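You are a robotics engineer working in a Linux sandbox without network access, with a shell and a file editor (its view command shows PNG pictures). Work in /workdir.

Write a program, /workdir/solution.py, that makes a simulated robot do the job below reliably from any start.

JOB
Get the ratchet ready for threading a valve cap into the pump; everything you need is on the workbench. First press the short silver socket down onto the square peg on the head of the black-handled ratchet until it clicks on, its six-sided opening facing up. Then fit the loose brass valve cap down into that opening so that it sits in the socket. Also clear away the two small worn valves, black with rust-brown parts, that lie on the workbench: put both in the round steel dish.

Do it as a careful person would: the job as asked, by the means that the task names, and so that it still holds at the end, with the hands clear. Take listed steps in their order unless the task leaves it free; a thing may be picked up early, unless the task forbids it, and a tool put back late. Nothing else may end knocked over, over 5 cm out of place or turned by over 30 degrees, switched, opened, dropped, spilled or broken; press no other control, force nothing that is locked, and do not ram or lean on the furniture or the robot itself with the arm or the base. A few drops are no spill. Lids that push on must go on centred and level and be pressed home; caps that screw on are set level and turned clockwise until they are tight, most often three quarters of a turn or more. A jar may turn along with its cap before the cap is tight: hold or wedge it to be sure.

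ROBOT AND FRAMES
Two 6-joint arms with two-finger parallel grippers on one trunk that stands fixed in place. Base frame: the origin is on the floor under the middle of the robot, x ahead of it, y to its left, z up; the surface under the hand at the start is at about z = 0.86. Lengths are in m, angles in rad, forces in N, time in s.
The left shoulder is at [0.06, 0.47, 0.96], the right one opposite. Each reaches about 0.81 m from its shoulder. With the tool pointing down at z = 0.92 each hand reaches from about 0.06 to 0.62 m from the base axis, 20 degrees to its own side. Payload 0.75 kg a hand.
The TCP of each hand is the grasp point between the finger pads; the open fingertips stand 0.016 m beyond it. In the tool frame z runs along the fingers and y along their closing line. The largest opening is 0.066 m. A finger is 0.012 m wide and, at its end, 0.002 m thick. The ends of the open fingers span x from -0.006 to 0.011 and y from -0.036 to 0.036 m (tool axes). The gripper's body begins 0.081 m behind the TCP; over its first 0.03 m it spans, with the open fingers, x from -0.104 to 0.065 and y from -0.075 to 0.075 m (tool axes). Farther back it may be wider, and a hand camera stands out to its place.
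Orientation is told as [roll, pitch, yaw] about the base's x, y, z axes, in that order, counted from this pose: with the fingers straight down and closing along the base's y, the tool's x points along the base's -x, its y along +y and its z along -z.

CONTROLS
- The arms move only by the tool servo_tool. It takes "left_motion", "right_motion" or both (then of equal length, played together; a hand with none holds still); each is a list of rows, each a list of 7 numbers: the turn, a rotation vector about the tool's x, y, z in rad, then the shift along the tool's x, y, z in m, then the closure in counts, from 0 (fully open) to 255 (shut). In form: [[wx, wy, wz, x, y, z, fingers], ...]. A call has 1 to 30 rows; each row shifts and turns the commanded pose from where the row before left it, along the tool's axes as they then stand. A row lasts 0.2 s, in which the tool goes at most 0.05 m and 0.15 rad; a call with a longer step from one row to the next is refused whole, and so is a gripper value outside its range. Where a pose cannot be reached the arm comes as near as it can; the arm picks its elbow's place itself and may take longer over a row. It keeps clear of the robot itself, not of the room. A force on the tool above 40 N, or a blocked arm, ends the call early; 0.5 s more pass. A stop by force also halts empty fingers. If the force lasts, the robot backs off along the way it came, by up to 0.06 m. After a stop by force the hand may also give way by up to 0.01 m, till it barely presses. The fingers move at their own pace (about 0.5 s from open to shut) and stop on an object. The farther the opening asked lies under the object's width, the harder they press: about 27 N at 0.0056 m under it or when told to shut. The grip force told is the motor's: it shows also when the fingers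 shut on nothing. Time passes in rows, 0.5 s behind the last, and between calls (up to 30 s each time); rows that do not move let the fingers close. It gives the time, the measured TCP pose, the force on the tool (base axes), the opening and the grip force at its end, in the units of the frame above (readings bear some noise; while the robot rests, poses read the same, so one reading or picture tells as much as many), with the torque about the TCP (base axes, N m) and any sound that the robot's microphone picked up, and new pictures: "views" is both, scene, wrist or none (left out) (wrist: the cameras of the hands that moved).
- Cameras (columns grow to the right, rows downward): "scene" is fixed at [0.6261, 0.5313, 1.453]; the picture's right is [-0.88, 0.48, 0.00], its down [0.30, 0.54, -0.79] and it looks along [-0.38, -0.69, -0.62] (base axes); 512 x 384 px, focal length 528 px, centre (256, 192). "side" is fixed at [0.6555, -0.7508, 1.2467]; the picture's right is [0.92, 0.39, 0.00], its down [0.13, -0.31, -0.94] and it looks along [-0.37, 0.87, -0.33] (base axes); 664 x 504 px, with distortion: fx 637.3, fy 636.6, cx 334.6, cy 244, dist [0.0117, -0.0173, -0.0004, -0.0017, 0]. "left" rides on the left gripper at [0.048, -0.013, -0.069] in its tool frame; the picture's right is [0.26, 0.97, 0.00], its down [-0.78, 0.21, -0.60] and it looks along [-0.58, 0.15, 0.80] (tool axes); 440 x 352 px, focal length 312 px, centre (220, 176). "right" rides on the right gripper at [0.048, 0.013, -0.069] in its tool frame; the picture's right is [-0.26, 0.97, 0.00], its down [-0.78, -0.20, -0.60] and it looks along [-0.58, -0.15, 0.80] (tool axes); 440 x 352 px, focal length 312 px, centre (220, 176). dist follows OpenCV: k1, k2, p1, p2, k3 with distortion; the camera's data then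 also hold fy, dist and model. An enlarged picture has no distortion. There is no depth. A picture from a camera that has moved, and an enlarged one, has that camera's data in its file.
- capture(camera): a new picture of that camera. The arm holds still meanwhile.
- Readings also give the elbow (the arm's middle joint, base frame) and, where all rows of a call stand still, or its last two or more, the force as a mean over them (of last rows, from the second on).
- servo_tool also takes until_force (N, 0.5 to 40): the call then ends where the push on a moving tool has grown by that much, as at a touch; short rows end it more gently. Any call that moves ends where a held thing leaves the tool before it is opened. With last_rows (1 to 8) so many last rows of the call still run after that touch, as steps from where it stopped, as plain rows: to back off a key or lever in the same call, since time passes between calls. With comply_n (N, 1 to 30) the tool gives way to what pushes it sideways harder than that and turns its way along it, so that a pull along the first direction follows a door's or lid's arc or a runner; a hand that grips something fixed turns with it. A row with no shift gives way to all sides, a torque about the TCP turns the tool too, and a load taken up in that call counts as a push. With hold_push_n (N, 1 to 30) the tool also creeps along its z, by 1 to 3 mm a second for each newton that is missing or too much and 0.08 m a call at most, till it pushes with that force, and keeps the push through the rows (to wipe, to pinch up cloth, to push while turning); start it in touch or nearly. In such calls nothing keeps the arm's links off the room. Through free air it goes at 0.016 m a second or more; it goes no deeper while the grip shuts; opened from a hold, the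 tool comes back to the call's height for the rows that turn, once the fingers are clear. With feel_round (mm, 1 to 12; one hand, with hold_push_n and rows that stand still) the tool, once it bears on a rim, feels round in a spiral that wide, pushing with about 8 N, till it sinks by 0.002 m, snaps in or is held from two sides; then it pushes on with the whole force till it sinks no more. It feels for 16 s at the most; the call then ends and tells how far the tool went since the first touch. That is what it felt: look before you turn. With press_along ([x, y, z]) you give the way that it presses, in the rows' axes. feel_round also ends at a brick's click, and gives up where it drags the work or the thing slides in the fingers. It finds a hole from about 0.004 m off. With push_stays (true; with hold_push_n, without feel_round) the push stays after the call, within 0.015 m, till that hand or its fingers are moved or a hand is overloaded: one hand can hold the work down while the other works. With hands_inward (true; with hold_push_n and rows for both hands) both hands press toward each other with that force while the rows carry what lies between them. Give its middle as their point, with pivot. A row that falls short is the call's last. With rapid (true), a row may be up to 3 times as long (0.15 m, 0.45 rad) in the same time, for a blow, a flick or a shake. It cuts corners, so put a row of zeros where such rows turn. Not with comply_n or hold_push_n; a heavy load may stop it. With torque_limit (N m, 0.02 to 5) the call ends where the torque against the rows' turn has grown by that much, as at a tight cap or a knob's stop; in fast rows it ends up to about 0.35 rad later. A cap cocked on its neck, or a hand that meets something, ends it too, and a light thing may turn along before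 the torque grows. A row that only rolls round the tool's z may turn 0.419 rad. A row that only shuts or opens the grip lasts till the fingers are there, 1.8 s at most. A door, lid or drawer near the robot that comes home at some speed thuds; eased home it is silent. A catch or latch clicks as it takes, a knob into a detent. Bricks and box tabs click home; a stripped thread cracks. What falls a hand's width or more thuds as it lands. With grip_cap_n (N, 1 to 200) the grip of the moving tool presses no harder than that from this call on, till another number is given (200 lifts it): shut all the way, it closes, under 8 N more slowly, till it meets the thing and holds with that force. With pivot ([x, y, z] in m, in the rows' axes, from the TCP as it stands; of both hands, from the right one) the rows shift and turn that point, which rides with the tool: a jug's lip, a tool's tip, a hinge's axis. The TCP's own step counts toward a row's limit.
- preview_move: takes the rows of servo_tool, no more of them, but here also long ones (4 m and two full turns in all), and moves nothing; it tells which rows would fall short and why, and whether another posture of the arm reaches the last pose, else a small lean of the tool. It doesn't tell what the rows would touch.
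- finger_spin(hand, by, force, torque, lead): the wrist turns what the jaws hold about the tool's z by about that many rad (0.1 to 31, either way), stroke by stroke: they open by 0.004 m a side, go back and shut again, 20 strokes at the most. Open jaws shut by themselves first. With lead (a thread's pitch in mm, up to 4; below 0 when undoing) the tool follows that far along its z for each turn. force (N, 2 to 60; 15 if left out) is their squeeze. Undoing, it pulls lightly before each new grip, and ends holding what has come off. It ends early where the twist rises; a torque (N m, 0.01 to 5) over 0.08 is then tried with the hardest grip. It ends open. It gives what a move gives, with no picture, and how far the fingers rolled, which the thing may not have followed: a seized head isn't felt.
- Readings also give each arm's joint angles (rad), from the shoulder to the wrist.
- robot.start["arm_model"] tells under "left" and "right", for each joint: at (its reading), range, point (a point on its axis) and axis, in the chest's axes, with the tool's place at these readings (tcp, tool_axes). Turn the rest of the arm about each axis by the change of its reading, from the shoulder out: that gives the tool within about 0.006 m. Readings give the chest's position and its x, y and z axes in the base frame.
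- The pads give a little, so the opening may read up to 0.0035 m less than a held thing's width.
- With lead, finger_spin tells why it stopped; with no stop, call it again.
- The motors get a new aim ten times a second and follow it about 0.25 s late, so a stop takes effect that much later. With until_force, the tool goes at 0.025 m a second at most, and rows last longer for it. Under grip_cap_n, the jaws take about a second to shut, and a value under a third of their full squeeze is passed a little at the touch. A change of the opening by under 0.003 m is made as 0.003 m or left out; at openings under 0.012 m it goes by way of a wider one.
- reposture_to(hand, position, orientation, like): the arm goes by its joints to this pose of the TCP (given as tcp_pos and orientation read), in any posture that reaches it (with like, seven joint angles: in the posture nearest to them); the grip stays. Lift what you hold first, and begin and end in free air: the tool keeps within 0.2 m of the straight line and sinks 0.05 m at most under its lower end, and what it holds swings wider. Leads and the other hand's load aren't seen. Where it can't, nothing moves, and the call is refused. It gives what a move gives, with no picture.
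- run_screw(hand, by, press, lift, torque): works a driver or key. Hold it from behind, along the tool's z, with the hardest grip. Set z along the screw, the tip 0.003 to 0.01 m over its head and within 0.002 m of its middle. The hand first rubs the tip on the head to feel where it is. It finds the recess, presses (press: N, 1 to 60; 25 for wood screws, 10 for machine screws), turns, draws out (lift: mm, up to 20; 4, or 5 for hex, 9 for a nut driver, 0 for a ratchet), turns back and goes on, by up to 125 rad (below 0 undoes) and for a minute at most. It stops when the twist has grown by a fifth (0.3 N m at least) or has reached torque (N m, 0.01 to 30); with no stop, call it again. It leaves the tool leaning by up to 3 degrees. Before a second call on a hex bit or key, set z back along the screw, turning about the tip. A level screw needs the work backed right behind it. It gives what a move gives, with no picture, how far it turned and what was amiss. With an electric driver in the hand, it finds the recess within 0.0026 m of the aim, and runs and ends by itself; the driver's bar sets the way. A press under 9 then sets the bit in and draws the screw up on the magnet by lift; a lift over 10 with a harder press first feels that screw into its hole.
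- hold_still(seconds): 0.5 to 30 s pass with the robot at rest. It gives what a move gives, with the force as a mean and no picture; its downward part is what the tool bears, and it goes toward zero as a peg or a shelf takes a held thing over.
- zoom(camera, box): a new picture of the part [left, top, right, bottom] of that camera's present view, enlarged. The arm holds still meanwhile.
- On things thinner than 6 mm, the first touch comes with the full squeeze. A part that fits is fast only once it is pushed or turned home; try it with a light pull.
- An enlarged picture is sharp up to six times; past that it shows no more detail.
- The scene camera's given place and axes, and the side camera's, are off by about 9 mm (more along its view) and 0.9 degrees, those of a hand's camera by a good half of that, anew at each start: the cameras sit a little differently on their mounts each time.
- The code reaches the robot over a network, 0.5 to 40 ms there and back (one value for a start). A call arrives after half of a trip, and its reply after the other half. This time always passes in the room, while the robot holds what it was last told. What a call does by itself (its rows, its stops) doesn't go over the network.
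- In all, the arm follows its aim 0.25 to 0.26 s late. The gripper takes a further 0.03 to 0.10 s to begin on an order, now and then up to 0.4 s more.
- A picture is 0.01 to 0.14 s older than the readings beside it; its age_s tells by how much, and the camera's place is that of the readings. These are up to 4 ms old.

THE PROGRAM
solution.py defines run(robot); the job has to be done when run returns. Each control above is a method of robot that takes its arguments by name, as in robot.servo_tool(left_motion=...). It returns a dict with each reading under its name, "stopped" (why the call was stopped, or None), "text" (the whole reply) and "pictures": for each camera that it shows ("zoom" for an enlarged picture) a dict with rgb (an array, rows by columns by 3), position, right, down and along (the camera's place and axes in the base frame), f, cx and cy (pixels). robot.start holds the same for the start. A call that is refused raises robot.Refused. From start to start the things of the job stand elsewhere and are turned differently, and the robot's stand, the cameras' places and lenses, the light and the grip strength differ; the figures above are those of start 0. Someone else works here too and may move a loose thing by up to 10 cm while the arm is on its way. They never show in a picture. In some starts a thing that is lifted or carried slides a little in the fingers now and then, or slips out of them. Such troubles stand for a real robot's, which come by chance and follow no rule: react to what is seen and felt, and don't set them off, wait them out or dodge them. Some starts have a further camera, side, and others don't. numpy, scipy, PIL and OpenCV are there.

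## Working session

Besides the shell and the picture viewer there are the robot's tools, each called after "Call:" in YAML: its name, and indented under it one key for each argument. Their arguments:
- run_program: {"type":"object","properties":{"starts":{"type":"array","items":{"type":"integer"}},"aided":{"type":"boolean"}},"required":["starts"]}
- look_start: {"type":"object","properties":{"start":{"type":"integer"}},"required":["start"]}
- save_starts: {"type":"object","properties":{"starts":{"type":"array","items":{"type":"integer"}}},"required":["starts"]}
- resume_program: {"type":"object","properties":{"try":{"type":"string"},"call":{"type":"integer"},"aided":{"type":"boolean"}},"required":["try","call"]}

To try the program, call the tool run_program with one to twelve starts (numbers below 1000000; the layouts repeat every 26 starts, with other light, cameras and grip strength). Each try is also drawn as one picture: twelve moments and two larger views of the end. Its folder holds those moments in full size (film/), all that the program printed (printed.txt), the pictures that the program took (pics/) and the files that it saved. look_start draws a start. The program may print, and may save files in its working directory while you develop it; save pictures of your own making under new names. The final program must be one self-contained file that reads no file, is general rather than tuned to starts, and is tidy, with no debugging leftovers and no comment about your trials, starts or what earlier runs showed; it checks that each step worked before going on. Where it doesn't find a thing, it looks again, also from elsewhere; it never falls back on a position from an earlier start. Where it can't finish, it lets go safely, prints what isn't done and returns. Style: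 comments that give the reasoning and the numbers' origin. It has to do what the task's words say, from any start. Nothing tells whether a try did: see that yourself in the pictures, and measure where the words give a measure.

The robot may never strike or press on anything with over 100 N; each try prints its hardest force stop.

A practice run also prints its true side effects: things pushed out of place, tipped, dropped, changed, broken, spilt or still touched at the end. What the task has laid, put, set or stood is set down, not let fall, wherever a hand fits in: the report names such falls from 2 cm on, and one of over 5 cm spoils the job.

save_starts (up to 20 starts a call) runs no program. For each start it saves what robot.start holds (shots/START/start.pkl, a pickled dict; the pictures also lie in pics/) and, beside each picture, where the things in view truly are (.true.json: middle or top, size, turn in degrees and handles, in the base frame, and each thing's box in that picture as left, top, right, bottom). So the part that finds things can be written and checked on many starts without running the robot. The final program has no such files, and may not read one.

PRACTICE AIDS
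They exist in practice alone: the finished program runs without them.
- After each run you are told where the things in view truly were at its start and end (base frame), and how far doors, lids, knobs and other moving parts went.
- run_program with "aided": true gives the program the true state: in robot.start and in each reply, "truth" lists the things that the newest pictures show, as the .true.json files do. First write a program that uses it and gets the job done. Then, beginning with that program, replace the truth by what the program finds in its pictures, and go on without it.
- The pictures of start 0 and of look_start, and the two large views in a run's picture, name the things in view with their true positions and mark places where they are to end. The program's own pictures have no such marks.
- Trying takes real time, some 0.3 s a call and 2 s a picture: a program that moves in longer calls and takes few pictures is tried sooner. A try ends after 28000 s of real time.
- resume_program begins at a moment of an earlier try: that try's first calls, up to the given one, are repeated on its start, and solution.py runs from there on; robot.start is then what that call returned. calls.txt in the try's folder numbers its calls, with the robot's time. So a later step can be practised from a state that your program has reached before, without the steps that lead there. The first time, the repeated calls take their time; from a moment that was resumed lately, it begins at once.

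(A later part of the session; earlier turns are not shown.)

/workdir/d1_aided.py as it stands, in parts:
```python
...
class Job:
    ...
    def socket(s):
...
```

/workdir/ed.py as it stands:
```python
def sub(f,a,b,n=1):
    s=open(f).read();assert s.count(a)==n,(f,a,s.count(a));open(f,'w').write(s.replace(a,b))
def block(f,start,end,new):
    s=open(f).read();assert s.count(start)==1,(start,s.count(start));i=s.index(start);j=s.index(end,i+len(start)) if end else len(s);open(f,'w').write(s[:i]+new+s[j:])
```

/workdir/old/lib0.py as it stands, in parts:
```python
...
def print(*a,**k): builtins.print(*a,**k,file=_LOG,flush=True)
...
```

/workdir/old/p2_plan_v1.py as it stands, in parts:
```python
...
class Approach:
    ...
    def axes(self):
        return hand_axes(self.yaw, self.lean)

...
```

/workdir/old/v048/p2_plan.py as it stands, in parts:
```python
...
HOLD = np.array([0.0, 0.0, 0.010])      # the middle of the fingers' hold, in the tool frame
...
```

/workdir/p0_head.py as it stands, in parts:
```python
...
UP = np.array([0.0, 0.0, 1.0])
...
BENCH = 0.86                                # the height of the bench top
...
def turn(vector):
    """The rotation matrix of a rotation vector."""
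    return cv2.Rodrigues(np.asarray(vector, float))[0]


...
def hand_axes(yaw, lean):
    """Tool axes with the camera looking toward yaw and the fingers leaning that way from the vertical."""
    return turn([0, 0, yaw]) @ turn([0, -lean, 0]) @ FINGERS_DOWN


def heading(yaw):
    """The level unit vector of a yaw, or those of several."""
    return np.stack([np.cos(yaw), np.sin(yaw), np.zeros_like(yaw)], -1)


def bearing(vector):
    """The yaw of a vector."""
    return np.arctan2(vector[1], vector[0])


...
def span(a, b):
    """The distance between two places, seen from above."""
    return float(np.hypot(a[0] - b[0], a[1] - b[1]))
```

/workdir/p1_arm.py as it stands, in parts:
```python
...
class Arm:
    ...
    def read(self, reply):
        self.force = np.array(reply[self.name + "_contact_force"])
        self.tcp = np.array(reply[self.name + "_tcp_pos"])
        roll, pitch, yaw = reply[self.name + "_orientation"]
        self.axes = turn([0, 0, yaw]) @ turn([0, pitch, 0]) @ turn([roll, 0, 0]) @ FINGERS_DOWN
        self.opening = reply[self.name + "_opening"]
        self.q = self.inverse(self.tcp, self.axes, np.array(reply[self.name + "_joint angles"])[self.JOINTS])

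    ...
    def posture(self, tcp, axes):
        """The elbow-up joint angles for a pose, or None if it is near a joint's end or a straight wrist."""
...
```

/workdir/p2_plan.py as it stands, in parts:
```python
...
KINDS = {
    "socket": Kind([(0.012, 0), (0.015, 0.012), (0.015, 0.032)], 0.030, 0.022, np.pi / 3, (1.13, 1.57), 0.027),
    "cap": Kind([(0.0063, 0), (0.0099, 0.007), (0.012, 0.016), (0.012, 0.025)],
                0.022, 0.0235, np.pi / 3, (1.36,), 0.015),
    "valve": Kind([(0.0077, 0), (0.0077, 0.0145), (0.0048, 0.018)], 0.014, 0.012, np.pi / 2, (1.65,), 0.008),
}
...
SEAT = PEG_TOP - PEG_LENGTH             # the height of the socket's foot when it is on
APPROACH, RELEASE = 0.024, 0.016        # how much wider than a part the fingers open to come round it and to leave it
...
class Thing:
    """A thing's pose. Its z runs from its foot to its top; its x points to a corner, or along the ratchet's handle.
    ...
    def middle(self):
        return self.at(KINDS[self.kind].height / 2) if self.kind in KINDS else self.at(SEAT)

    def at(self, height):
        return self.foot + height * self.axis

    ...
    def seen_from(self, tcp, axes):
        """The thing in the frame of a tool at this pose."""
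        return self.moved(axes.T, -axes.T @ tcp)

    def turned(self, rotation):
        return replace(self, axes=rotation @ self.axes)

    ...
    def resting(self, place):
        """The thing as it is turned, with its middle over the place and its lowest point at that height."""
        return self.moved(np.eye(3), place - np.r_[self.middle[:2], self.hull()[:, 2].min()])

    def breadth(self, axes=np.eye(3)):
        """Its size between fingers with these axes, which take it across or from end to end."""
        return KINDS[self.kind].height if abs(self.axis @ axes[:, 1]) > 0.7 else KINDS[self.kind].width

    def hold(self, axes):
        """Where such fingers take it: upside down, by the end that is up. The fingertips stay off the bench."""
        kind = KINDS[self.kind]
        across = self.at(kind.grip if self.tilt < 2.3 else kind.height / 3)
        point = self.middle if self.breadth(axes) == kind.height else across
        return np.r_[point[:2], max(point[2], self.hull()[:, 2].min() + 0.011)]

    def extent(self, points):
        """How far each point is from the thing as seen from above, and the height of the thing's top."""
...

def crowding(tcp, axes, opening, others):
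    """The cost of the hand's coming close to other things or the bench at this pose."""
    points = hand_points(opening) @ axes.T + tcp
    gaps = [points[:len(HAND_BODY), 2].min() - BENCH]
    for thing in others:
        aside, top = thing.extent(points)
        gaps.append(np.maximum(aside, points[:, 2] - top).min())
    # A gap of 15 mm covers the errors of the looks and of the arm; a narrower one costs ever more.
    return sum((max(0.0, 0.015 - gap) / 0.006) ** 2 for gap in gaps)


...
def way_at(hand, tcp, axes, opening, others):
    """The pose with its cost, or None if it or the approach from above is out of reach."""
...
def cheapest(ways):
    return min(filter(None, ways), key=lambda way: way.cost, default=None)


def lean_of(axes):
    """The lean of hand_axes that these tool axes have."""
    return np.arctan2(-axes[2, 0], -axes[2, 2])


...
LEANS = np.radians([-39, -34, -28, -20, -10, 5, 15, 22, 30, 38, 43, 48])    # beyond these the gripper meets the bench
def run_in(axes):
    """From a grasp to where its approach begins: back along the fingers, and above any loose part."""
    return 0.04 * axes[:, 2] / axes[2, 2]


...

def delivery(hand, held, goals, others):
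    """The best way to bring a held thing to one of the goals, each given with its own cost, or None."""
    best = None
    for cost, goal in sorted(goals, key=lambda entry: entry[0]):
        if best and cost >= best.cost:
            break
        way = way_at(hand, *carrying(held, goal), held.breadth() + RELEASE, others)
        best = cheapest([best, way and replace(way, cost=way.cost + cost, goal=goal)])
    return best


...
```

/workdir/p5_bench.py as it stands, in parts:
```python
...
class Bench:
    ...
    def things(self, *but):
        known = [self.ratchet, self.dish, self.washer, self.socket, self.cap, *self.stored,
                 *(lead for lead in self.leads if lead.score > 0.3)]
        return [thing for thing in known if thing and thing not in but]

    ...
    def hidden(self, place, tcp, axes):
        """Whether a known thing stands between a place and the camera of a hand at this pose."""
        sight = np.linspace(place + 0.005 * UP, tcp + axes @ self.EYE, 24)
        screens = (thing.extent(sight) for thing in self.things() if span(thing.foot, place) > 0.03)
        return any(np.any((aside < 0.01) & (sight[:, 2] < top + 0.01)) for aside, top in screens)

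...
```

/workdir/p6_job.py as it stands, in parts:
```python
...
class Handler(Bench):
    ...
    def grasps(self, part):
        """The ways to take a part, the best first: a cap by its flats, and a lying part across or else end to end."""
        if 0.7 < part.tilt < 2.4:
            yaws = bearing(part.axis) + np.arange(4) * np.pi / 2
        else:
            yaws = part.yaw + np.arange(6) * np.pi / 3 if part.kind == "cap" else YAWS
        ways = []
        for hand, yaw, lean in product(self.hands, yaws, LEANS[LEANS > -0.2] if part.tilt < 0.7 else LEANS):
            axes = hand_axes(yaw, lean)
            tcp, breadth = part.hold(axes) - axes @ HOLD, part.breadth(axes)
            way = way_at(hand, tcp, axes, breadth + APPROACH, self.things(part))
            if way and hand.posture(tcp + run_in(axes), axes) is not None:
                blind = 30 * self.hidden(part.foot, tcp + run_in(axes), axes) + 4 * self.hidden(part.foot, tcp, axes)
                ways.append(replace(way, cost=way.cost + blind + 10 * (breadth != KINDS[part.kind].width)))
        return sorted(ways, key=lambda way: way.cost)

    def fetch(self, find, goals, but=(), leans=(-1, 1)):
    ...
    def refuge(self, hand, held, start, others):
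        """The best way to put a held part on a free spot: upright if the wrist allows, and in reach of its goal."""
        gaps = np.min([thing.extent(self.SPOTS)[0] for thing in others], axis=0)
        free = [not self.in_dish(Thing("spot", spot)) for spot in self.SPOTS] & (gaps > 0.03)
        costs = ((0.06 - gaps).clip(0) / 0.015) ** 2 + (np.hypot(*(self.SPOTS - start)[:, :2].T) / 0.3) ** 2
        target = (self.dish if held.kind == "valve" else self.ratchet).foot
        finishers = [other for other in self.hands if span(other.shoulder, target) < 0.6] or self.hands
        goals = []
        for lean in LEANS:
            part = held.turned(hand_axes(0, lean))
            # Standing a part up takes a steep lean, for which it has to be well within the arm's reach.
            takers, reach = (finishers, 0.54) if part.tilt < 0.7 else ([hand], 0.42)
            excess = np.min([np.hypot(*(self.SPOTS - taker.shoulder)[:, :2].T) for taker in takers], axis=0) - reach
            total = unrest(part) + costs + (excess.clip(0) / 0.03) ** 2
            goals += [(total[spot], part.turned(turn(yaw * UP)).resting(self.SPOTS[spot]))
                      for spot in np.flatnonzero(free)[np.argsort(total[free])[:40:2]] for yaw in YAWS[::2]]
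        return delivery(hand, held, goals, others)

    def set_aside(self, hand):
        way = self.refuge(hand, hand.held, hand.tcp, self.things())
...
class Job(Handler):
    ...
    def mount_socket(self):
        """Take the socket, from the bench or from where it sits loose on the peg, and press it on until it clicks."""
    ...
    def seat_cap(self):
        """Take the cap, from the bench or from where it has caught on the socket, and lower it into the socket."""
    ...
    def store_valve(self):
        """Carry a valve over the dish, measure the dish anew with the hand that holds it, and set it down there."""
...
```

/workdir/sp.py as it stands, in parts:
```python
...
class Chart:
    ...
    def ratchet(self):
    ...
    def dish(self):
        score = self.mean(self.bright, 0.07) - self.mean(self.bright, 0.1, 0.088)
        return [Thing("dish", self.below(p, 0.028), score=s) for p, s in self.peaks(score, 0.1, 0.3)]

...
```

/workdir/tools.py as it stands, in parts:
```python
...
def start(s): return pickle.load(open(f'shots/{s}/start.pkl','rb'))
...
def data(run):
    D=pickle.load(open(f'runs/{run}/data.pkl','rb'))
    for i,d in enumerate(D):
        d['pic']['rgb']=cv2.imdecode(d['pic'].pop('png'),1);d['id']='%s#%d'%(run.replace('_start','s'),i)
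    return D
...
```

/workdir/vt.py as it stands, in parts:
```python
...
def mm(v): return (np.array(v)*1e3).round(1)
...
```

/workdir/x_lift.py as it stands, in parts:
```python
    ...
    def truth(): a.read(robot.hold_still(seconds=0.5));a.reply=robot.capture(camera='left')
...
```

```bash
cd /workdir && cat t_reach.py; cat t_plan3.py | head -50; cat p4_see.py | sed -n 1,175p
```

```text
exec(open('vt.py').read())
import types
st=pickle.load(open('shots/0/start.pkl','rb'))
D=data('060_start126');d=D[103]
h=Arm(types.SimpleNamespace(start=st),'left')
print(mm(d['tcp']),h.stretch(d['tcp'],d['axes']))
q=h.posture(d['tcp'],d['axes']);print(q)
for dz in (0,-0.008,-0.016,-0.02,-0.024,-0.028):
    t=d['tcp']+[0.0046,-0.0315,dz];q=h.inverse(t,d['axes'],q);print(dz,round(h.stretch(t,d['axes']),4),q.round(2),mm(h.forward(q)[0]-t))
import time,tools,sys
src=open('t_plan2.py').read();exec(src[:src.index('for s in range(26)')])
rng=np.random.default_rng(int(sys.argv[1]));C=[]
for s in range(26):
  for rep in range(3):
    rb=Rb();rb.start=tools.start(s);j=Job(rb);OUT.clear()
    T=[Thing(NM[t['name']],np.r_[t['centre'][:2],BENCH],turn(np.radians(t.get('yaw',90))*UP),1.0) for t in tools.truth(s) if t['name'] in NM]
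    K=lambda k:[t for t in T if t.kind==k]
    j.ratchet,j.dish=K('ratchet')[0],K('dish')[0];j.washer=Thing('washer',j.ratchet.foot+[0.233-0.012,-0.126,0.102]);left=K('socket')+K('cap')+K('valve')
    left=left[rep:];t=left.pop(0)
    while True:
        p=t.foot+rng.uniform(0.04,0.1)*heading(rng.uniform(0,7))
        if p[0]>j.ratchet.foot[0]-0.05 and all(o.extent(p[None])[0][0]>0.025 for o in left+[j.ratchet,j.dish,j.washer]) and span(p,j.dish.foot)>0.08: break
    lie=rng.random()<0.4
    t=Thing(t.kind,p,turn(rng.uniform(0,7)*UP)@turn([0,KINDS[t.kind].lying[0]*lie,0]),1.0).resting(p)
    j.leads=list(left);j.find=lambda k:(t,None);j.find_socket=lambda:t;j.keys=[np.pi/6]
    try:
        if t.kind=='socket': j.mount_socket()
        elif t.kind=='cap': j.socket=Thing('socket',j.ratchet.foot+SEAT*UP);j.seat_cap()
        else: j.socket=Thing('socket',j.ratchet.foot+SEAT*UP);j.cap=Thing('cap',j.socket.at(0.015));j.store_valve()
    except Stop: pass
    c=float(OUT[0].split(' c')[-1]) if not OUT[0].endswith('None') else 99;C.append(c)
    if c>17: print(s,t.kind,'lying' if lie else '',(p[:2]*1e3).round(),'axis',round(np.degrees(bearing(t.axis))),'wash gap %.0f'%(1e3*j.washer.extent(p[None])[0][0]),OUT[0])
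print(np.percentile(C,[50,75,90]))
# ---------------------------------------------------------------- the shapes, as measured in the pictures

BRASS = (4, 0, -4)      # against the mat, brass has a log ratio of red to blue of 0.25 to 0.7
CHROME = (0, 0, 1.25)   # and the highlights of chrome are lighter by 0.4 to 0.9


def socket_shape(mounted=False, opening=True, in_view=0.8):
    """Mounted, it has the ratchet's head under it; without the opening it fits whether or not the cap is in."""
    shape = Shape(in_view)
    if mounted:
        shape.marking(0.0155, -0.002).body(0.0164, -0.0135, -0.004, rims=[0])
    else:
        shape.tone(0.0144, 0.032, CHROME, 85).tone(0.01, 0.018, CHROME, 85)
    shape.body(0.0122, 0, 0.007, rims=[0]).body(0.0122, 0.007, 0.012, flare=0.0028).body(0.015, 0.012, 0.027)
    shape.body(0.015, 0.030, 0.032, flare=-0.0006, rims=[1]).cores.pop()    # this core would hide the opening
    if not opening:
        return shape
    shape.marking(0.0136, 0.032, 6, spacing=0.001)
    shape.marking(0.0122, 0, face=-UP, spacing=0.003).marking(0.0068, 0, 4, face=-UP)
    for corner in np.arange(6) * np.pi / 3:         # the walls of the opening, as far down as they are always seen
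        top, beside = 0.0131 * heading(np.array([corner, corner + np.pi / 3])) + 0.031 * UP
        shape.line(top - 0.004 * UP, top, -heading(corner), UP, shape.BOTH, spacing=0.001)
        shape.line(top, beside, -heading(corner + np.pi / 6), UP, shape.BOTH)
    return shape


def cap_shape(head_only=False):
    shape = Shape().body(0.0127, 0.0171, 0.0241, 6).marking(0.0112, 0.025).marking(0.0051, 0.025)
    shape.body(0.0121, 0.0159, 0.0171, rims=[0]).tone(0.0105, 0.02, BRASS, 80)    # the top may glare white
    if not head_only:
        shape.body(0.0063, 0, 0.007, rims=[0]).body(0.0099, 0.007, 0.0143, rims=[0])
        shape.marking(0.0063, 0, face=-UP)
    for flat in (np.arange(6) + 0.5) * np.pi / 3:   # the chamfer draws an arch along the top of each flat
        for corner in (flat - np.pi / 6, flat + np.pi / 6):
            shape.line(0.0127 * heading(corner) + 0.0241 * UP, 0.011 * heading(flat) + 0.025 * UP,
                       heading(flat), UP + 0.7 * heading(flat), spacing=0.001)
    return shape


def valve_shape():
    shape = Shape().body(0.0075, 0, 0.0032, rims=[0]).body(0.0081, 0.0032, 0.0075, rims=[0])
    shape.marking(0.0048, 0.018).marking(0.0017, 0.018).marking(0.0042, 0, face=-UP).tone(0.005, 0.004, BRASS, 85)
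    for rib in np.arange(4) * np.pi / 2:
        out = heading(rib)
        for side in (heading(rib - np.pi / 2), heading(rib + np.pi / 2)):
            low, knee, top = (radius * out + 0.00135 * side + z * UP
                              for radius, z in ((0.0077, 0.0075), (0.0077, 0.0145), (0.0048, 0.0175)))
            shape.line(low, knee, out, out + side / 2, spacing=0.001)
            shape.line(knee, top, out + 0.6 * UP, out + 0.6 * UP, spacing=0.001)
    return shape


def peg_shape(in_view=0.8):
    """The square peg and the dark disc it stands on."""
    lower, upper = (Shape.corners(0.00627, z, 4) for z in (SEAT, PEG_TOP))
    shape = Shape(in_view).marking(0.01175, SEAT)
    # A valve has much the same outline, but no chrome round it: that is 0.7 or more lighter than the disc.
    shape.tone(0.0135, SEAT, (0, 0, 1.5)).tone(0.009, SEAT, (0, 0, -1.5))
    for k in range(4):
        face, before = heading((k + 1) * np.pi / 2), heading(k * np.pi / 2)
        shape.line(lower[k], upper[k], face, before, spacing=0.001)
        shape.line(upper[k], upper[k + 1], face, UP, spacing=0.0007)
        shape.line(lower[k], lower[k + 1], face, face, spacing=0.002)
    return shape


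def dish_shape(close=False):
    """The rim; from close above, where only a third of it shows past the fingers, the floor's edge as well."""
    shape = Shape(0.3 if close else 0.8).marking(DISH_RADIUS, DISH_HEIGHT, spacing=0.004)
    return shape.marking(0.063, DISH_FLOOR, spacing=0.004) if close else shape


def fingers_shape(opening):
    """The edges of both fingers that the hand's camera sees, those of the three-cornered hole in each among them."""
    shape = Shape()
    for side in (-1, 1):
        at = partial(finger_point, opening, side)
        edges = [(at(0, -0.8), at(0, 0.8), 0.0008), (at(0.001, -1), at(0.035, -1), 0.002),
                 (at(0.01, 1), at(0.028, 1), 0.002), (at(0.001, 1, True), at(0.018, 1, True), 0.0015)]
        for slope in (0.195, -0.351):
            start, end = (np.r_[slope * back - 0.0011, at(0.0178 + back, 0)[1:]] for back in (0.001, 0.016))
            edges.append((start, end, 0.0012))
        for start, end, spacing in edges:
            shape.line(start, end, -UP, -UP, spacing=spacing)
    return shape


SHAPES = {"socket": socket_shape(), "cap": cap_shape(), "valve": valve_shape(),
          "peg": peg_shape(), "dish": dish_shape()}
MOUNTED, MOUNTED_OUTSIDE = socket_shape(mounted=True), socket_shape(mounted=True, opening=False)
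CAP_HEAD, DISH_CLOSE = cap_shape(head_only=True), dish_shape(close=True)
HALF_HIDDEN = {"peg": peg_shape(0.4), "socket": socket_shape(mounted=True, in_view=0.4)}
# The hub of the washer's wheel is a white disc in a black tyre.
HUB = Shape(0.6).marking(HUB_RADIUS, 0, spacing=0.004).tone(0.06, 0, (0, 0, 0.8)).tone(0.08, 0, (0, 0, -0.8))
# The least score of a fit that is believed. Glare always wipes out some edges, so even a true fit stays under 0.8.
SURE = {"socket": 0.38, "cap": 0.42, "valve": 0.5, "peg": 0.48, "dish": 0.34, "washer": 0.5, "ratchet": 0.15}

# How far a fit may stray, along and about the base's axes. The hand's camera is up to 6 degrees off its reading.
STANDING = [0.02, 0.02, 0.005, 0.05, 0.05, 0.3]
TIPPED = [0.02, 0.02, 0.005, 0.2, 0.2, 0.3]
IN_HAND = [0.004, 0.004, 0.004, 0.15, 0.15, 0.15]
TRIM = [0.002, 0.002, 0.002, 0.01, 0.01, 0.01]
HEIGHTS = (-0.007, 0.0, 0.007)      # guesses that, with the slack of a fit, cover HEIGHT_DOUBT


def locate(view, near, radius, any_yaw=False, shape=None):
    """Measure a thing anew whose place is known to within the radius."""
    period = KINDS[near.kind].period if near.kind in KINDS else np.pi / 2
    plane, shifts = UP, np.outer(HEIGHTS, UP)
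    if near.kind == "valve" and radius < 0.01:      # its fine edges also fit at 5 % off its distance, if less well
        plane, shifts = view.axes[2], np.outer(np.arange(-3, 4) * 0.04, near.middle - view.eye)
    guesses = [replace(near, foot=near.foot + shift, axes=near.axes @ turn(part * period * UP))
               for part in ((0, 0.25, -0.25, 0.5) if any_yaw else (0,)) for shift in shifts]
    fit = search(view, shape or SHAPES[near.kind], guesses, radius, STANDING if near.tilt < 0.15 else TIPPED, plane)
    show('locate', view, fit, near, shape)  #D
    return fit


def confirmed(fit):
    """The fit of a thing that has to be there for the work to go on."""
    if fit.score < SURE[fit.kind]:
        raise Setback(f"the {fit.kind} is not where it was")
    return fit


def identify(view, kind, place):
    """Measure a loose part near the place, which may be standing, lying on its side or upside down."""
    spins = [turn(part * KINDS[kind].period * UP) for part in (0, 0.25, 0.5, 0.75)]
    rests = [(spins, HEIGHTS, STANDING, 0.04),      # standing is by far the likeliest, so it gets a head start
             ([turn([np.pi, 0, 0]) @ spin for spin in spins], HEIGHTS, STANDING, 0.0)]
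    rests += [([turn(yaw * UP) @ turn([0, tilt, 0]) @ spin for yaw in YAWS for spin in spins[::2]], (0.0,), TIPPED, 0.0)
              for tilt in KINDS[kind].lying]
    fits = []
    for poses, lifts, slack, head_start in rests:
        guesses = [Thing(kind, place, axes).resting(place + lift * UP) for axes in poses for lift in lifts]
        fit = search(view, SHAPES[kind], guesses, 0.018, slack)
        detail = len(SHAPES[kind].outline(view, fit.axes, fit.foot)[0])     # a sparse outline fits by chance more often
        fits.append(((fit.score + head_start) * detail ** 0.25, fit))
    return max(fits, key=lambda entry: entry[0])[1]


def locate_washer(view):
    """The pressure washer at the back of the bench, by the hub of the wheel that it turns toward the robot."""
    facing, level = turn([0, -np.pi / 2, 0]), BENCH + WHEEL_RADIUS
    guesses = [Thing("washer", np.array([0.56, y, level + lift]), facing)
               for y in np.arange(-0.3, 0.31, 0.15) for lift in (-0.02, 0, 0.02)]
    hub = search(view, HUB, guesses, 0.08, [0.03, 0.03, 0.03, 0.1, 0.1, 0.1])
    # The hub's size gives its distance well; its known height and facing take the camera's error out of the direction.
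    ray, drop = turn(np.cross(hub.axis, facing[:, 2])) @ (hub.foot - view.eye), view.eye[2] - level
    return replace(hub, foot=view.eye + np.sqrt(max(0.0, ray @ ray - drop ** 2)) * heading(bearing(ray)) - drop * UP)


def read_head(hand, foot):
    """What is on the ratchet's head: the bare peg, the socket and the cap in that, each None where it is not seen."""
    peg = hand.sight(Thing("peg", foot), 0.04, any_yaw=True)
    bare = peg.score > SURE["peg"]
    if bare and span(peg.foot, foot) < 0.03:    # farther off, it may be a valve beside the head
        return peg, None, None
    socket = hand.sight(Thing("socket", foot + SEAT * UP), 0.04, shape=MOUNTED_OUTSIDE)
    if socket.score < SURE["socket"] or (bare and span(peg.foot, foot) < span(socket.foot, foot)):
        return peg if bare else None, None, None
    rim = socket.at(KINDS["socket"].height)
    if not CAP_HEAD.likeness(hand.view, socket.axes, rim - SOCKET_DEPTH * socket.axis)[0]:
        return None, locate(hand.view, socket, 0.004, any_yaw=True, shape=MOUNTED), None
    view = hand.close_up(replace(socket, foot=socket.at(0.015)), 0.008)

    def cap_at(depth, tilt):
        guesses = [Thing("cap", rim - depth * socket.axis, turn(tilt * heading(way)) @ socket.axes @ turn(yaw * UP))
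                   for way in YAWS[::4] for yaw in YAWS[:4]]
        return search(view, CAP_HEAD, guesses, 0.004 + 0.01 * tilt, [0.002, 0.002, 0.002, 0.07, 0.07, 0.3])

    cap = cap_at(SOCKET_DEPTH - 0.001, 0.05)
    show('cap_on', view, cap, socket, CAP_HEAD)  #D
    if cap.score < SURE["cap"]:     # it may be cocked, caught on the rim or lying across it
        cap = likeliest([cap, cap_at(0.012, 0.3), cap_at(0.007, 0.15), cap_at(0.007, 0.5), identify(view, "cap", rim)])
```

```bash
cd /workdir && cat t_plan2.py | head -40; sed -n 175,460p p4_see.py | grep -n "class Hand" ; awk '/^class Hand\(/,/^# -----/' p4_see.py
```

```text
import time,tools
exec(''.join(open(f).read() for f in ('p0_head.py','p1_arm.py','p2_plan.py','p3_fit.py','p4_see.py','p5_bench.py','p6_job.py')))
class Rb: pass
class Stop(Exception): pass
OUT=[]
def log(*a):
    if a[0]=='fetch': OUT.append(a[3]+('' if a[3]==a[5] else '>'+a[5]) if a[3] else 'None>'+str(a[5]));raise Stop
def brief(t): return ''
def way_text(w): return w and '%s%.0f/%.0f c%.0f'%(w.hand.name[0],np.degrees(bearing(w.axes[:,1])-np.pi/2),np.degrees(lean_of(w.axes)),w.cost)
NM={'wrench socket':'socket','brass valve cap':'cap','worn valve':'valve','steel parts dish':'dish','ratchet wrench drive':'ratchet'}
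for s in range(26):
    rb=Rb();rb.start=tools.start(s);j=Job(rb);t0=time.time();OUT.clear()
    T=[Thing(NM[t['name']],np.r_[t['centre'][:2],BENCH],turn(np.radians(t.get('yaw',90))*UP),1.0) for t in tools.truth(s) if t['name'] in NM]
    K=lambda k:[t for t in T if t.kind==k]
    j.ratchet,j.dish=K('ratchet')[0],K('dish')[0];j.washer=Thing('washer',j.ratchet.foot+[0.233-0.012,-0.126,0.102]);left=K('socket')+K('cap')+K('valve')
    while left:
        t=left.pop(0);j.leads=list(left);j.find=lambda k:(t,None);j.find_socket=lambda:t;j.keys=[np.pi/6]
        try:
            if t.kind=='socket': j.mount_socket()
            elif t.kind=='cap': j.socket=Thing('socket',j.ratchet.foot+SEAT*UP);j.seat_cap()
            else: j.cap=Thing('cap',j.socket.at(0.015));j.store_valve()
        except Stop: pass
    print(s,' | '.join(OUT),'%.1fs'%(time.time()-t0))
168:class Hand(Arm):
class Hand(Arm):
    """An arm with its camera and what it holds."""

    DETAIL = 3000       # pixels to the metre at which outlines are fitted

    def __init__(self, robot, name):
        super().__init__(robot, name)
        self.camera = None          # a picture with its camera's place in the tool frame
        self.fingers_seen = None    # the fingers' pose in the tool frame, going by that place
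        self.view = None            # the last close-up
        self.held = None            # in the tool frame

    def picture(self, box=None):
        """A picture is older than the pose that comes with it, so the soft arm is first left to come to rest."""
        if not self.at_rest:
            self.read(self.call(self.robot.hold_still, seconds=0.5))
            self.at_rest = True
        control = partial(self.robot.zoom, box=box) if box else self.robot.capture
        reply = self.call(control, camera=self.name)
        keep(self, reply)  #D
        return reply["pictures"]["zoom" if box else self.name]

    def calibrate(self, pictures):
        """Find how the camera sits on its mount, from where it sees the open fingers.

        The pictures, the last of them from the present pose, are averaged: the fingers stay and the rest fades.
        """
        last = pictures[-1]
        self.camera = {**last, **{name: last[name] @ self.axes for name in ("right", "down", "along")},
                       "position": (last["position"] - self.tcp) @ self.axes,
                       "rgb": np.exp(np.mean([np.log(picture["rgb"] + 10.0) for picture in pictures], axis=0)) - 10}
        view = View(self.camera)
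        guesses = [Thing("fingers", view.axes[2] * depth) for depth in np.arange(-0.018, 0.02, 0.003)]
        fit = search(view, fingers_shape(self.opening), guesses, 0.016, [0.02] * 3 + [0.008] * 3, view.axes[2])
        log('calib', self.name, mm(fit.foot), round(fit.score, 2))  #D
        if self.fingers_seen is None or fit.score > self.fingers_seen.score:
            self.fingers_seen = fit

    def view_of(self, picture, tcp, axes, focal=np.inf, masks_load=True):
        """The view of a picture taken at this pose, with the camera placed so as to see the fingers where they are."""
        rotation = axes @ self.fingers_seen.axes.T @ axes.T
        view = View(picture, rotation, tcp - rotation @ (tcp + axes @ self.fingers_seen.foot), focal)
        for side in (-1, 1):
            view.block(finger_points(self.opening, side, 0.052) @ axes.T + tcp)
        if self.held and masks_load:
            view.block(self.held.moved(axes, tcp).hull())
        return view

    def outlook(self):
        """What a picture would take in, in the tool frame."""
        return self.view_of(self.camera, np.zeros(3), np.eye(3))

    def look(self):
        return self.view_of(self.picture(), self.tcp, self.axes)

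    def close_up(self, thing, doubt, masks_load=True):
        """An enlarged view of a thing whose place is in so much doubt: that is sharper, and glares less."""
        outlook, middle = self.outlook(), (thing.middle - self.tcp) @ self.axes
        size, depth = np.array(outlook.blocked.shape[::-1]), max(outlook.depth(middle), 0.05)
        half = size / 2 * min(1, 2 * (0.024 + doubt) * outlook.focal / depth / size[1])    # no part is over 48 mm wide
        centre = np.clip(outlook.pixels(middle), half, size - half)
        picture = self.picture(np.r_[centre - half, centre + half].round(2).clip(0, [*size, *size]).tolist())
        DATA[-1]['depth'] = depth  #D
        self.view = self.view_of(picture, self.tcp, self.axes, self.DETAIL * depth, masks_load)
        return self.view

    def sight(self, near, doubt, any_yaw=False, shape=None):
        """Measure a thing: first find it, then have it fill the picture, so that the exposure suits its glare."""
        if doubt > 0.006:
            near = locate(self.close_up(near, doubt), near, doubt, any_yaw, shape)
            if near.score < 0.15:
                return near
        return locate(self.close_up(near, 0.003), near, 0.006, any_yaw, shape)

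    def measure_load(self):
        """Fit the load near its last pose; unless that is plainly right, wherever it may have slid; then close in."""
        if self.held.kind == "valve":       # too little of a valve shows between the fingers
            return
        # Degrees about the tool's x, about the fingers' closing line and about the load's own axis; mm along the view.
        narrow = [-6, 0, 6], [-10, 0, 10], [0], [-4, 0, 4]
        wide = [-12, 0, 12], range(-90, 91, 15), [-20, 0, 20], [-4, 4]
        hold, fit = self.tcp + self.axes @ HOLD, replace(self.load, score=0.0)
        for spread, doubt in (narrow, 0.003), (wide, 0.018), (narrow, 0.003), (narrow, 0.003):
            view, guesses = self.close_up(fit, doubt, masks_load=False), []
            for roll, pitch, spin, depth in product(*spread):
                rotation = turn(self.axes @ np.radians([roll, pitch, 0])) @ turn(np.radians(spin) * fit.axis)
                guesses.append(fit.moved(rotation, hold - rotation @ hold + depth / 1000 * view.axes[2]))
            stay = refine(view, SHAPES[fit.kind], fit, fit, TRIM)
            other = search(view, SHAPES[fit.kind], guesses, max(doubt, 0.008), IN_HAND, view.axes[2])
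            fit = other if other.score > stay.score + 0.03 else stay
            if fit.score > 0.5 and spread is narrow:
                break
            show('load?', view, fit, self.load)  #D
        show('load', view, fit, self.load)  #D
        self.load = fit if fit.score > SURE[fit.kind] else replace(self.load, score=0.0)

    @property
    def load(self):
        """What the hand holds, in the base frame."""
        return self.held.moved(self.axes, self.tcp)

    @load.setter
    def load(self, thing):
        self.held = thing.seen_from(self.tcp, self.axes)

    def release(self):
        self.ease()
        opening, self.held = self.held.breadth() + RELEASE, None
        self.fingers(opening)
```

```bash
cd /workdir && cat > t_146.py <<'E'
exec(open('vt.py').read())
D=data('062_start146')
for i,d in enumerate(D):
    if d['arm']=='left' and 600<d['clock']<1005 and d['fits'] and d['fits'][0][1]=='cap':
        print(i,round(d['clock']),mm(d['tcp']-[0,0,BENCH]),'yaw %.0f lean %.1f'%(np.degrees(bearing(d['axes'][:,1])-np.pi/2),np.degrees(lean_of(d['axes']))),'roll %.1f'%np.degrees(d['axes'][2,1]),d['fits'][0][0])
E
python3 t_146.py; cat runs/062_start146/printed.txt | cut -c1-200
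```

```text
168 610 [432.3 221.9 107.8] yaw -270 lean 6.3 roll 0.3 identify
169 610 [432.3 221.9 107.8] yaw -270 lean 6.3 roll 0.3 locate
170 618 [437.4 295.7  66.5] yaw -28 lean 14.6 roll -0.3 locate
171 618 [437.4 295.7  66.5] yaw -28 lean 14.6 roll -0.3 locate
172 621 [429.6 287.   58.6] yaw -30 lean 14.7 roll 0.0 locate
173 621 [429.6 287.   58.6] yaw -30 lean 14.7 roll 0.0 locate
174 625 [439.1 279.6  20.5] yaw -31 lean 14.9 roll 0.0 locate
175 630 [437.1 276.7  32.9] yaw -30 lean 14.9 roll 0.0 load
176 634 [436.3 275.8  41.6] yaw -30 lean 14.6 roll 0.5 load
178 649 [460.6 333.8 107.6] yaw -120 lean 5.9 roll -0.6 identify
179 649 [460.6 333.8 107.6] yaw -120 lean 5.9 roll -0.6 locate
180 658 [448.9 280.9  50.9] yaw -28 lean -20.4 roll 0.5 locate
181 658 [448.9 280.9  50.9] yaw -28 lean -20.4 roll 0.5 locate
182 660 [459.9 276.6  56.9] yaw -28 lean -20.5 roll 0.4 locate
183 660 [459.9 276.6  56.9] yaw -28 lean -20.5 roll 0.4 locate
184 665 [452.2 284.3  30.6] yaw -27 lean -18.1 roll 0.2 locate
196 709 [413.2 283.1  92.8] yaw -1 lean -8.5 roll 2.1 identify
197 709 [413.2 283.1  92.8] yaw -1 lean -8.5 roll 2.1 locate
198 715 [426.4 288.9  46.8] yaw -29 lean 9.5 roll 0.5 locate
199 715 [426.4 288.9  46.8] yaw -29 lean 9.5 roll 0.5 locate
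211 761 [466.4 253.8  86.4] yaw -241 lean -2.0 roll 1.8 identify
212 761 [466.4 253.8  86.4] yaw -241 lean -2.0 roll 1.8 locate
213 769 [418.8 283.8  45.9] yaw 60 lean 16.3 roll 6.1 locate
214 769 [418.8 283.8  45.9] yaw 60 lean 16.3 roll 6.1 locate
215 771 [420.4 272.9  41.1] yaw 60 lean 15.7 roll 3.6 locate
216 771 [420.4 272.9  41.1] yaw 60 lean 15.7 roll 3.6 locate
228 819 [440.3 349.1  80.2] yaw -91 lean 5.1 roll -3.8 identify
229 819 [440.3 349.1  80.2] yaw -91 lean 5.1 roll -3.8 locate
230 826 [418.7 302.7  26.7] yaw -123 lean 17.2 roll -7.5 locate
231 826 [418.7 302.7  26.7] yaw -123 lean 17.2 roll -7.5 locate
243 870 [407.7 273.5  91.2] yaw 14 lean -8.1 roll 2.6 identify
244 870 [407.7 273.5  91.2] yaw 14 lean -8.1 roll 2.6 locate
245 877 [429.1 308.2  31.5] yaw 60 lean -21.6 roll 7.3 locate
246 877 [429.1 308.2  31.5] yaw 60 lean -21.6 roll 7.3 locate
247 879 [414.  308.8  22.2] yaw 61 lean -21.0 roll 3.5 locate
248 879 [414.  308.8  22.2] yaw 61 lean -21.0 roll 3.5 locate
260 928 [457.6 245.5  77.5] yaw -241 lean 9.4 roll 1.3 identify
261 928 [457.6 245.5  77.5] yaw -241 lean 9.4 roll 1.3 locate
262 945 [435.5 341.   34.8] yaw -119 lean 51.2 roll -7.0 locate
263 945 [435.5 341.   34.8] yaw -119 lean 51.2 roll -7.0 locate
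275 989 [414.1 362.2  69.8] yaw -76 lean 15.6 roll -3.4 identify
276 989 [414.1 362.2  69.8] yaw -76 lean 15.6 roll -3.4 locate
277 998 [391.1 275.3  27.1] yaw -119 lean -23.4 roll -6.4 locate
278 998 [391.1 275.3  27.1] yaw -119 lean -23.4 roll -6.4 locate
279 1000 [410.  265.2  36.2] yaw -120 lean -21.4 roll -3.5 locate
280 1000 [410.  265.2  36.2] yaw -120 lean -21.4 roll -3.5 locate
Looking again: the cap is not where it was.
Looking again: a part cannot be brought into a good place.
Looking again: a part cannot be brought into a good place.
Looking again: stopped in row 4 (left hand): the force on the tool passed its limit at 43 N (the readings are from after the stop); the commanded pose is now the measured one.
Looking again: stopped in row 6 (left hand): the force on the tool passed its limit at 57 N (the readings are from after the stop); the commanded pose is now the measured one.
Looking again: stopped in row 4 (left hand): the force on the tool passed its limit at 43 N (the readings are from after the stop); the commanded pose is now the measured one.
Looking again: stopped in row 6 (left hand): the force on the tool passed its limit at 46 N (the readings are from after the stop); the commanded pose is now the measured one.
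Looking again: stopped in row 6 (left hand): the force on the tool passed its limit at 47 N (the readings are from after the stop); the commanded pose is now the measured one.
Looking again: the cap is not where it was.
Looking again: the cap is not where it was.
Not done: the cap is not in the socket.
```

```bash
cd /workdir && cp -r old/v061 old/v061b 2>/dev/null; mkdir -p old/v062 && cp p*.py old/v062/ && cat > t_det.py <<'E'
import time,tools,sys
exec(''.join(open(f).read() for f in ('p0_head.py','p1_arm.py','p2_plan.py','p3_fit.py','p4_see.py','p5_bench.py','p6_job.py')))
class Rb: pass
class Stop(Exception): pass
OUT=[];CR=[]
def log(*a): pass
def brief(t): return ''
def way_text(w): return w and '%s%.0f/%.0f'%(w.hand.name[0],np.degrees(bearing(w.axes[:,1])-np.pi/2),np.degrees(lean_of(w.axes)))
NM={'wrench socket':'socket','brass valve cap':'cap','worn valve':'valve','steel parts dish':'dish','ratchet wrench drive':'ratchet'}
rng=np.random.default_rng(int(sys.argv[1]));N=[];W=[];T0=time.time()
class J(Job):
    def grasp(s,way,part):
        c=crowding(way.tcp,way.axes,part.breadth(way.axes)+APPROACH,s.things(part));CR.append(c)
        OUT.append('G'+way_text(way)+' c%.0f'%c);way.hand.held=part.seen_from(way.tcp,way.axes);way.hand.tcp=way.tcp
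    def set_aside(s,hand):
        way=s.refuge(hand,hand.held,hand.tcp,s.things());g=way.goal;hand.held=None
        c=crowding(way.tcp,way.axes,0.04,s.things());CR.append(c)
        rest=min([0,*KINDS[g.kind].lying,np.pi],key=lambda r:abs(r-g.tilt));ax=np.cross(UP,g.axis);ax/=np.linalg.norm(ax)+1e-12
        s.part=g.turned(turn((rest-g.tilt)*ax)).resting(np.r_[g.middle[:2],BENCH])
        OUT.append('A'+way_text(way)+' (%.0f,%.0f t%.0f) c%.0f'%(*g.middle[:2]*1e3,np.degrees(g.tilt),c))
    def fetch(s,*a,**k):
        super().fetch(*a,**k);raise Stop
for s in range(26):
  for rep in eval(sys.argv[2]):
    rb=Rb();rb.start=tools.start(s);j=J(rb);OUT.clear();CR.clear()
    T=[Thing(NM[t['name']],np.r_[t['centre'][:2],BENCH],turn(np.radians(t.get('yaw',90))*UP),1.0) for t in tools.truth(s) if t['name'] in NM]
    K=lambda k:[t for t in T if t.kind==k]
    j.ratchet,j.dish=K('ratchet')[0],K('dish')[0];j.washer=Thing('washer',j.ratchet.foot+[0.233-0.012,-0.126,0.102]);left=K('socket')+K('cap')+K('valve')
    left=left[rep:];t=left.pop(0)
    while True:
        p=t.foot+rng.uniform(0.04,0.1)*heading(rng.uniform(0,7))
        if p[0]>j.ratchet.foot[0]-0.05 and all(o.extent(p[None])[0][0]>0.025 for o in left+[j.ratchet,j.dish,j.washer]) and span(p,j.dish.foot)>0.08: break
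    tilt=KINDS[t.kind].lying[0] if rng.random()<0.85 else np.pi
    j.part=t=Thing(t.kind,p,turn(rng.uniform(0,7)*UP)@turn([0,tilt,0]),1.0).resting(p)
    j.leads=list(left);j.find=lambda k:(j.part,None);j.find_socket=lambda:j.part;j.keys=[np.pi/6];ok=False
    try:
        if t.kind=='socket': j.mount_socket()
        elif t.kind=='cap': j.socket=Thing('socket',j.ratchet.foot+SEAT*UP);j.seat_cap()
        else: j.socket=Thing('socket',j.ratchet.foot+SEAT*UP);j.cap=Thing('cap',j.socket.at(0.015));j.store_valve()
    except Stop: ok=True
    except Setback as e: OUT.append(str(e))
    n=sum(o[0]=='A' for o in OUT) if ok else 9;N.append(n);W.append(max(CR,default=0))
    if n>2+(tilt>3) or W[-1]>9: print(s,t.kind,'t%.0f'%np.degrees(tilt),(p[:2]*1e3).round(),'axis',round(np.degrees(bearing(t.axis))),'wash %.0f'%(1e3*j.washer.extent(p[None])[0][0]),' '.join(OUT)[:210])
print('detours',np.bincount(N),'crowding',np.percentile(W,[50,75,90,100]).round(1),'%.0fs'%(time.time()-T0))
E
(python3 t_det.py 1 "[1,1]" > a.txt & python3 t_det.py 2 "[0,1]" > b.txt; wait); cat a.txt b.txt | cut -c1-250
```

```text
0 cap t78 [582.  92.] axis 20 wash 34 Gl-70/48 c33 Al-30/22 (450,300 t79) c0 Gl-125/38 c0 Al-30/-39 (430,320 t1) c0 Gl-3/15 c0
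4 cap t78 [584. 114.] axis -148 wash 32 Gl-58/48 c13 Al-30/22 (450,300 t79) c0 Gl-115/-28 c0 Al-60/48 (450,240 t2) c0 Gl-27/15 c0
9 cap t78 [456. 251.] axis -5 wash 110 Gl-5/15 c0 Al-30/15 (430,280 t78) c0 Gl-30/15 c0 Al-30/15 (430,280 t78) c0 Gl-30/15 c0 Al-30/15 (430,280 t78) c0 Gl-30/15 c0 Al-30/15 (430,280 t78) c0 a part cannot be brought into a good place
14 cap t78 [413. 168.] axis 126 wash 203 Gl-54/30 c11 Al-60/30 (370,240 t78) c0 Gl-60/38 c0 Al-60/38 (370,260 t78) c0 Gl-60/38 c0 Al-60/38 (370,260 t78) c0 Gl-60/38 c0 Al-60/38 (370,260 t78) c0 a part cannot be brought into a good place
16 cap t78 [306. 259.] axis -20 wash 260 Gl-20/-28 c13 Al-60/48 (350,280 t2) c0 Gl-60/15 c0
detours [ 0 27 23  0  0  0  0  0  0  2] crowding [ 0.4  3.5  5.8 33.3] 88s
1 socket t65 [456. -90.] axis 75 wash 65 Gr75/30 c10 Ar60/5 (310,-120 t90) c0 Gl-120/48 c8 Al-30/-39 (370,220 t3) c0 Gl-45/22 c0
9 socket t65 [480. 242.] axis 23 wash 86 Gl23/30 c0 Al-30/5 (430,300 t90) c0 Gl-30/15 c0 Al-30/15 (430,300 t90) c0 Gl-30/15 c0 Al-30/15 (430,300 t90) c0 Gl-30/15 c0 Al-30/15 (430,300 t90) c0 a part cannot be brought into a good place
10 socket t65 [536. 260.] axis 84 wash 80 Gl-96/22 c9 Al-30/-39 (410,300 t4) c0 Gl-30/15 c0
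12 socket t180 [454.  -5.] axis -12 wash 67 Gl-75/48 c0 Al-30/-39 (330,300 t93) c0 Gl-30/15 c0 Al-30/15 (330,300 t90) c0 Gl-30/15 c0 Al-30/15 (330,300 t90) c0 Gl-30/15 c0 Al-30/15 (330,300 t90) c0 a part cannot be brought into a good place
14 socket t180 [380. 254.] axis -117 wash 236 Gl0/48 c0 Al-30/-39 (370,260 t93) c0 Gl-30/15 c0 Al-30/15 (370,280 t90) c0 Gl-30/15 c0 Al-30/15 (370,280 t90) c0 Gl-30/15 c0 Al-30/15 (370,280 t90) c0 a part cannot be brought into a good place
14 cap t180 [499. 152.] axis -136 wash 117 Gl-76/48 c0 Al-30/-39 (410,280 t93) c0 Gl-30/30 c0 Al0/30 (430,320 t78) c0 Gl-0/38 c0 Al0/38 (410,300 t78) c0 Gl0/38 c0 Al0/38 (370,320 t78) c0 a part cannot be brought into a good place
16 socket t180 [483.  65.] axis 98 wash 82 Gl-15/48 c0 Al-30/-39 (350,300 t93) c0 Gl-30/15 c0 Al-30/15 (350,300 t90) c0 Gl-30/15 c0 Al-30/15 (350,300 t90) c0 Gl-30/15 c0 Al-30/15 (350,300 t90) c0 a part cannot be brought into a good place
19 socket t180 [457. 153.] axis 62 wash 109 Gl-60/48 c0 Al-30/-39 (350,280 t93) c0 Gl-30/15 c0 Al-30/15 (350,300 t90) c0 Gl-30/15 c0 Al-30/15 (350,300 t90) c0 Gl-30/15 c0 Al-30/15 (350,300 t90) c0 a part cannot be brought into a good place
detours [ 0 24 22  0  0  0  0  0  0  6] crowding [ 0.   0.5  3.  10.3] 99s
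```

```bash
cd /workdir && cat > e1.py <<'E'
from ed import *
sub('p6_job.py','''        ways = []
        for hand, yaw, lean in product(self.hands, yaws, LEANS[LEANS > -0.2] if part.tilt < 0.7 else LEANS):
            axes = hand_axes(yaw, lean)
            tcp, breadth = part.hold(axes) - axes @ HOLD, part.breadth(axes)
            way = way_at(hand, tcp, axes, breadth + APPROACH, self.things(part))
            if way and hand.posture(tcp + run_in(axes), axes) is not None:
                blind = 30 * self.hidden(part.foot, tcp + run_in(axes), axes) + 4 * self.hidden(part.foot, tcp, axes)
                ways.append(replace(way, cost=way.cost + blind + 10 * (breadth != KINDS[part.kind].width)))
        return sorted(ways, key=lambda way: way.cost)
''','''        choices = product(self.hands, yaws, LEANS[LEANS > -0.2] if part.tilt < 0.7 else LEANS)
        ways = (self.taking(hand, part, hand_axes(yaw, lean)) for hand, yaw, lean in choices)
        return sorted(filter(None, ways), key=lambda way: way.cost)

    def taking(self, hand, part, axes):
        """The way to take a part with these tool axes, or None; it should be in sight as the hand comes down."""
        tcp, breadth = part.hold(axes) - axes @ HOLD, part.breadth(axes)
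        way = way_at(hand, tcp, axes, breadth + APPROACH, self.things(part))
        if not way or hand.posture(tcp + run_in(axes), axes) is None:
            return None
        blind = 30 * self.hidden(part.foot, tcp + run_in(axes), axes) + 4 * self.hidden(part.foot, tcp, axes)
        return replace(way, cost=way.cost + blind + 10 * (breadth != KINDS[part.kind].width))

    def standing_up(self, part):
        """The cost of taking a part, if it lies, with a lean so steep that the opposite lean will stand it up."""
        if part.kind == "valve" or not 0.7 < part.tilt < 2.4:
            return 0.0
        steep = hand_axes(bearing(part.axis), LEANS[0]), hand_axes(bearing(part.axis) + np.pi, LEANS[-1])
        way = cheapest(self.taking(hand, part, axes) for hand, axes in product(self.hands, steep))
        return way.cost if way else 30.0
''')
sub('p6_job.py','''        return delivery(hand, held, goals, others)

    def set_aside''','''        return delivery(hand, held, goals, others, self.standing_up)

    def set_aside''')
sub('p2_plan.py','''def delivery(hand, held, goals, others):
    """The best way to bring a held thing to one of the goals, each given with its own cost, or None."""
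''','''def delivery(hand, held, goals, others, sequel=lambda goal: 0.0):
    """The best way to bring a held thing to one of the goals, each given with its own cost, or None.

    sequel gives the cost of what has to follow at a goal.
    """
''')
sub('p2_plan.py','cost=way.cost + cost, goal=goal)','cost=way.cost + cost + sequel(goal), goal=goal)')
E
python3 e1.py; (python3 t_det.py 1 "[1,1]" > a.txt & python3 t_det.py 2 "[0,1]" > b.txt; wait); cat a.txt b.txt | cut -c1-250
```

```text
0 cap t78 [582.  92.] axis 20 wash 34 Gl-70/48 c33 Al30/22 (450,300 t79) c0 Gl-65/38 c0 Al-30/-39 (410,320 t1) c0 Gl-3/15 c0
4 cap t78 [584. 114.] axis -148 wash 32 Gl-58/48 c13 Al-60/22 (310,320 t79) c0 Gl35/38 c0 Al-30/-39 (430,320 t1) c0 Gl3/15 c0
14 cap t78 [413. 168.] axis 126 wash 203 Gl-54/30 c11 Al-60/30 (410,260 t78) c0 Gl-60/38 c0 Al-210/-39 (310,-120 t1) c0 Gr30/15 c0
16 cap t78 [306. 259.] axis -20 wash 260 Gl-20/-28 c13 Al-60/48 (350,280 t2) c0 Gl-60/15 c0
detours [ 0 27 25] crowding [ 0.3  3.4  5.8 33.3] 447s
1 socket t65 [456. -90.] axis 75 wash 65 Gr75/30 c10 Ar-90/5 (310,-320 t90) c0 Gr90/48 c0 Ar-90/-39 (470,-320 t3) c0 Gr90/22 c0
10 socket t65 [536. 260.] axis 84 wash 80 Gl-96/22 c9 Al-30/-39 (410,300 t4) c0 Gl-30/15 c0
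14 socket t180 [380. 254.] axis -117 wash 236 Gl0/48 c0 Al0/-39 (370,300 t93) c0 Gl0/48 c0 Al-60/22 (390,260 t64) c0 Gl-60/30 c0 Al-60/30 (390,260 t65) c0 Gl-60/30 c0 Al-60/30 (390,260 t65) c0 a part cannot be brought into a good place
detours [ 0 24 27  0  0  0  0  0  0  1] crowding [ 0.   0.1  2.9 10.3] 401s
```

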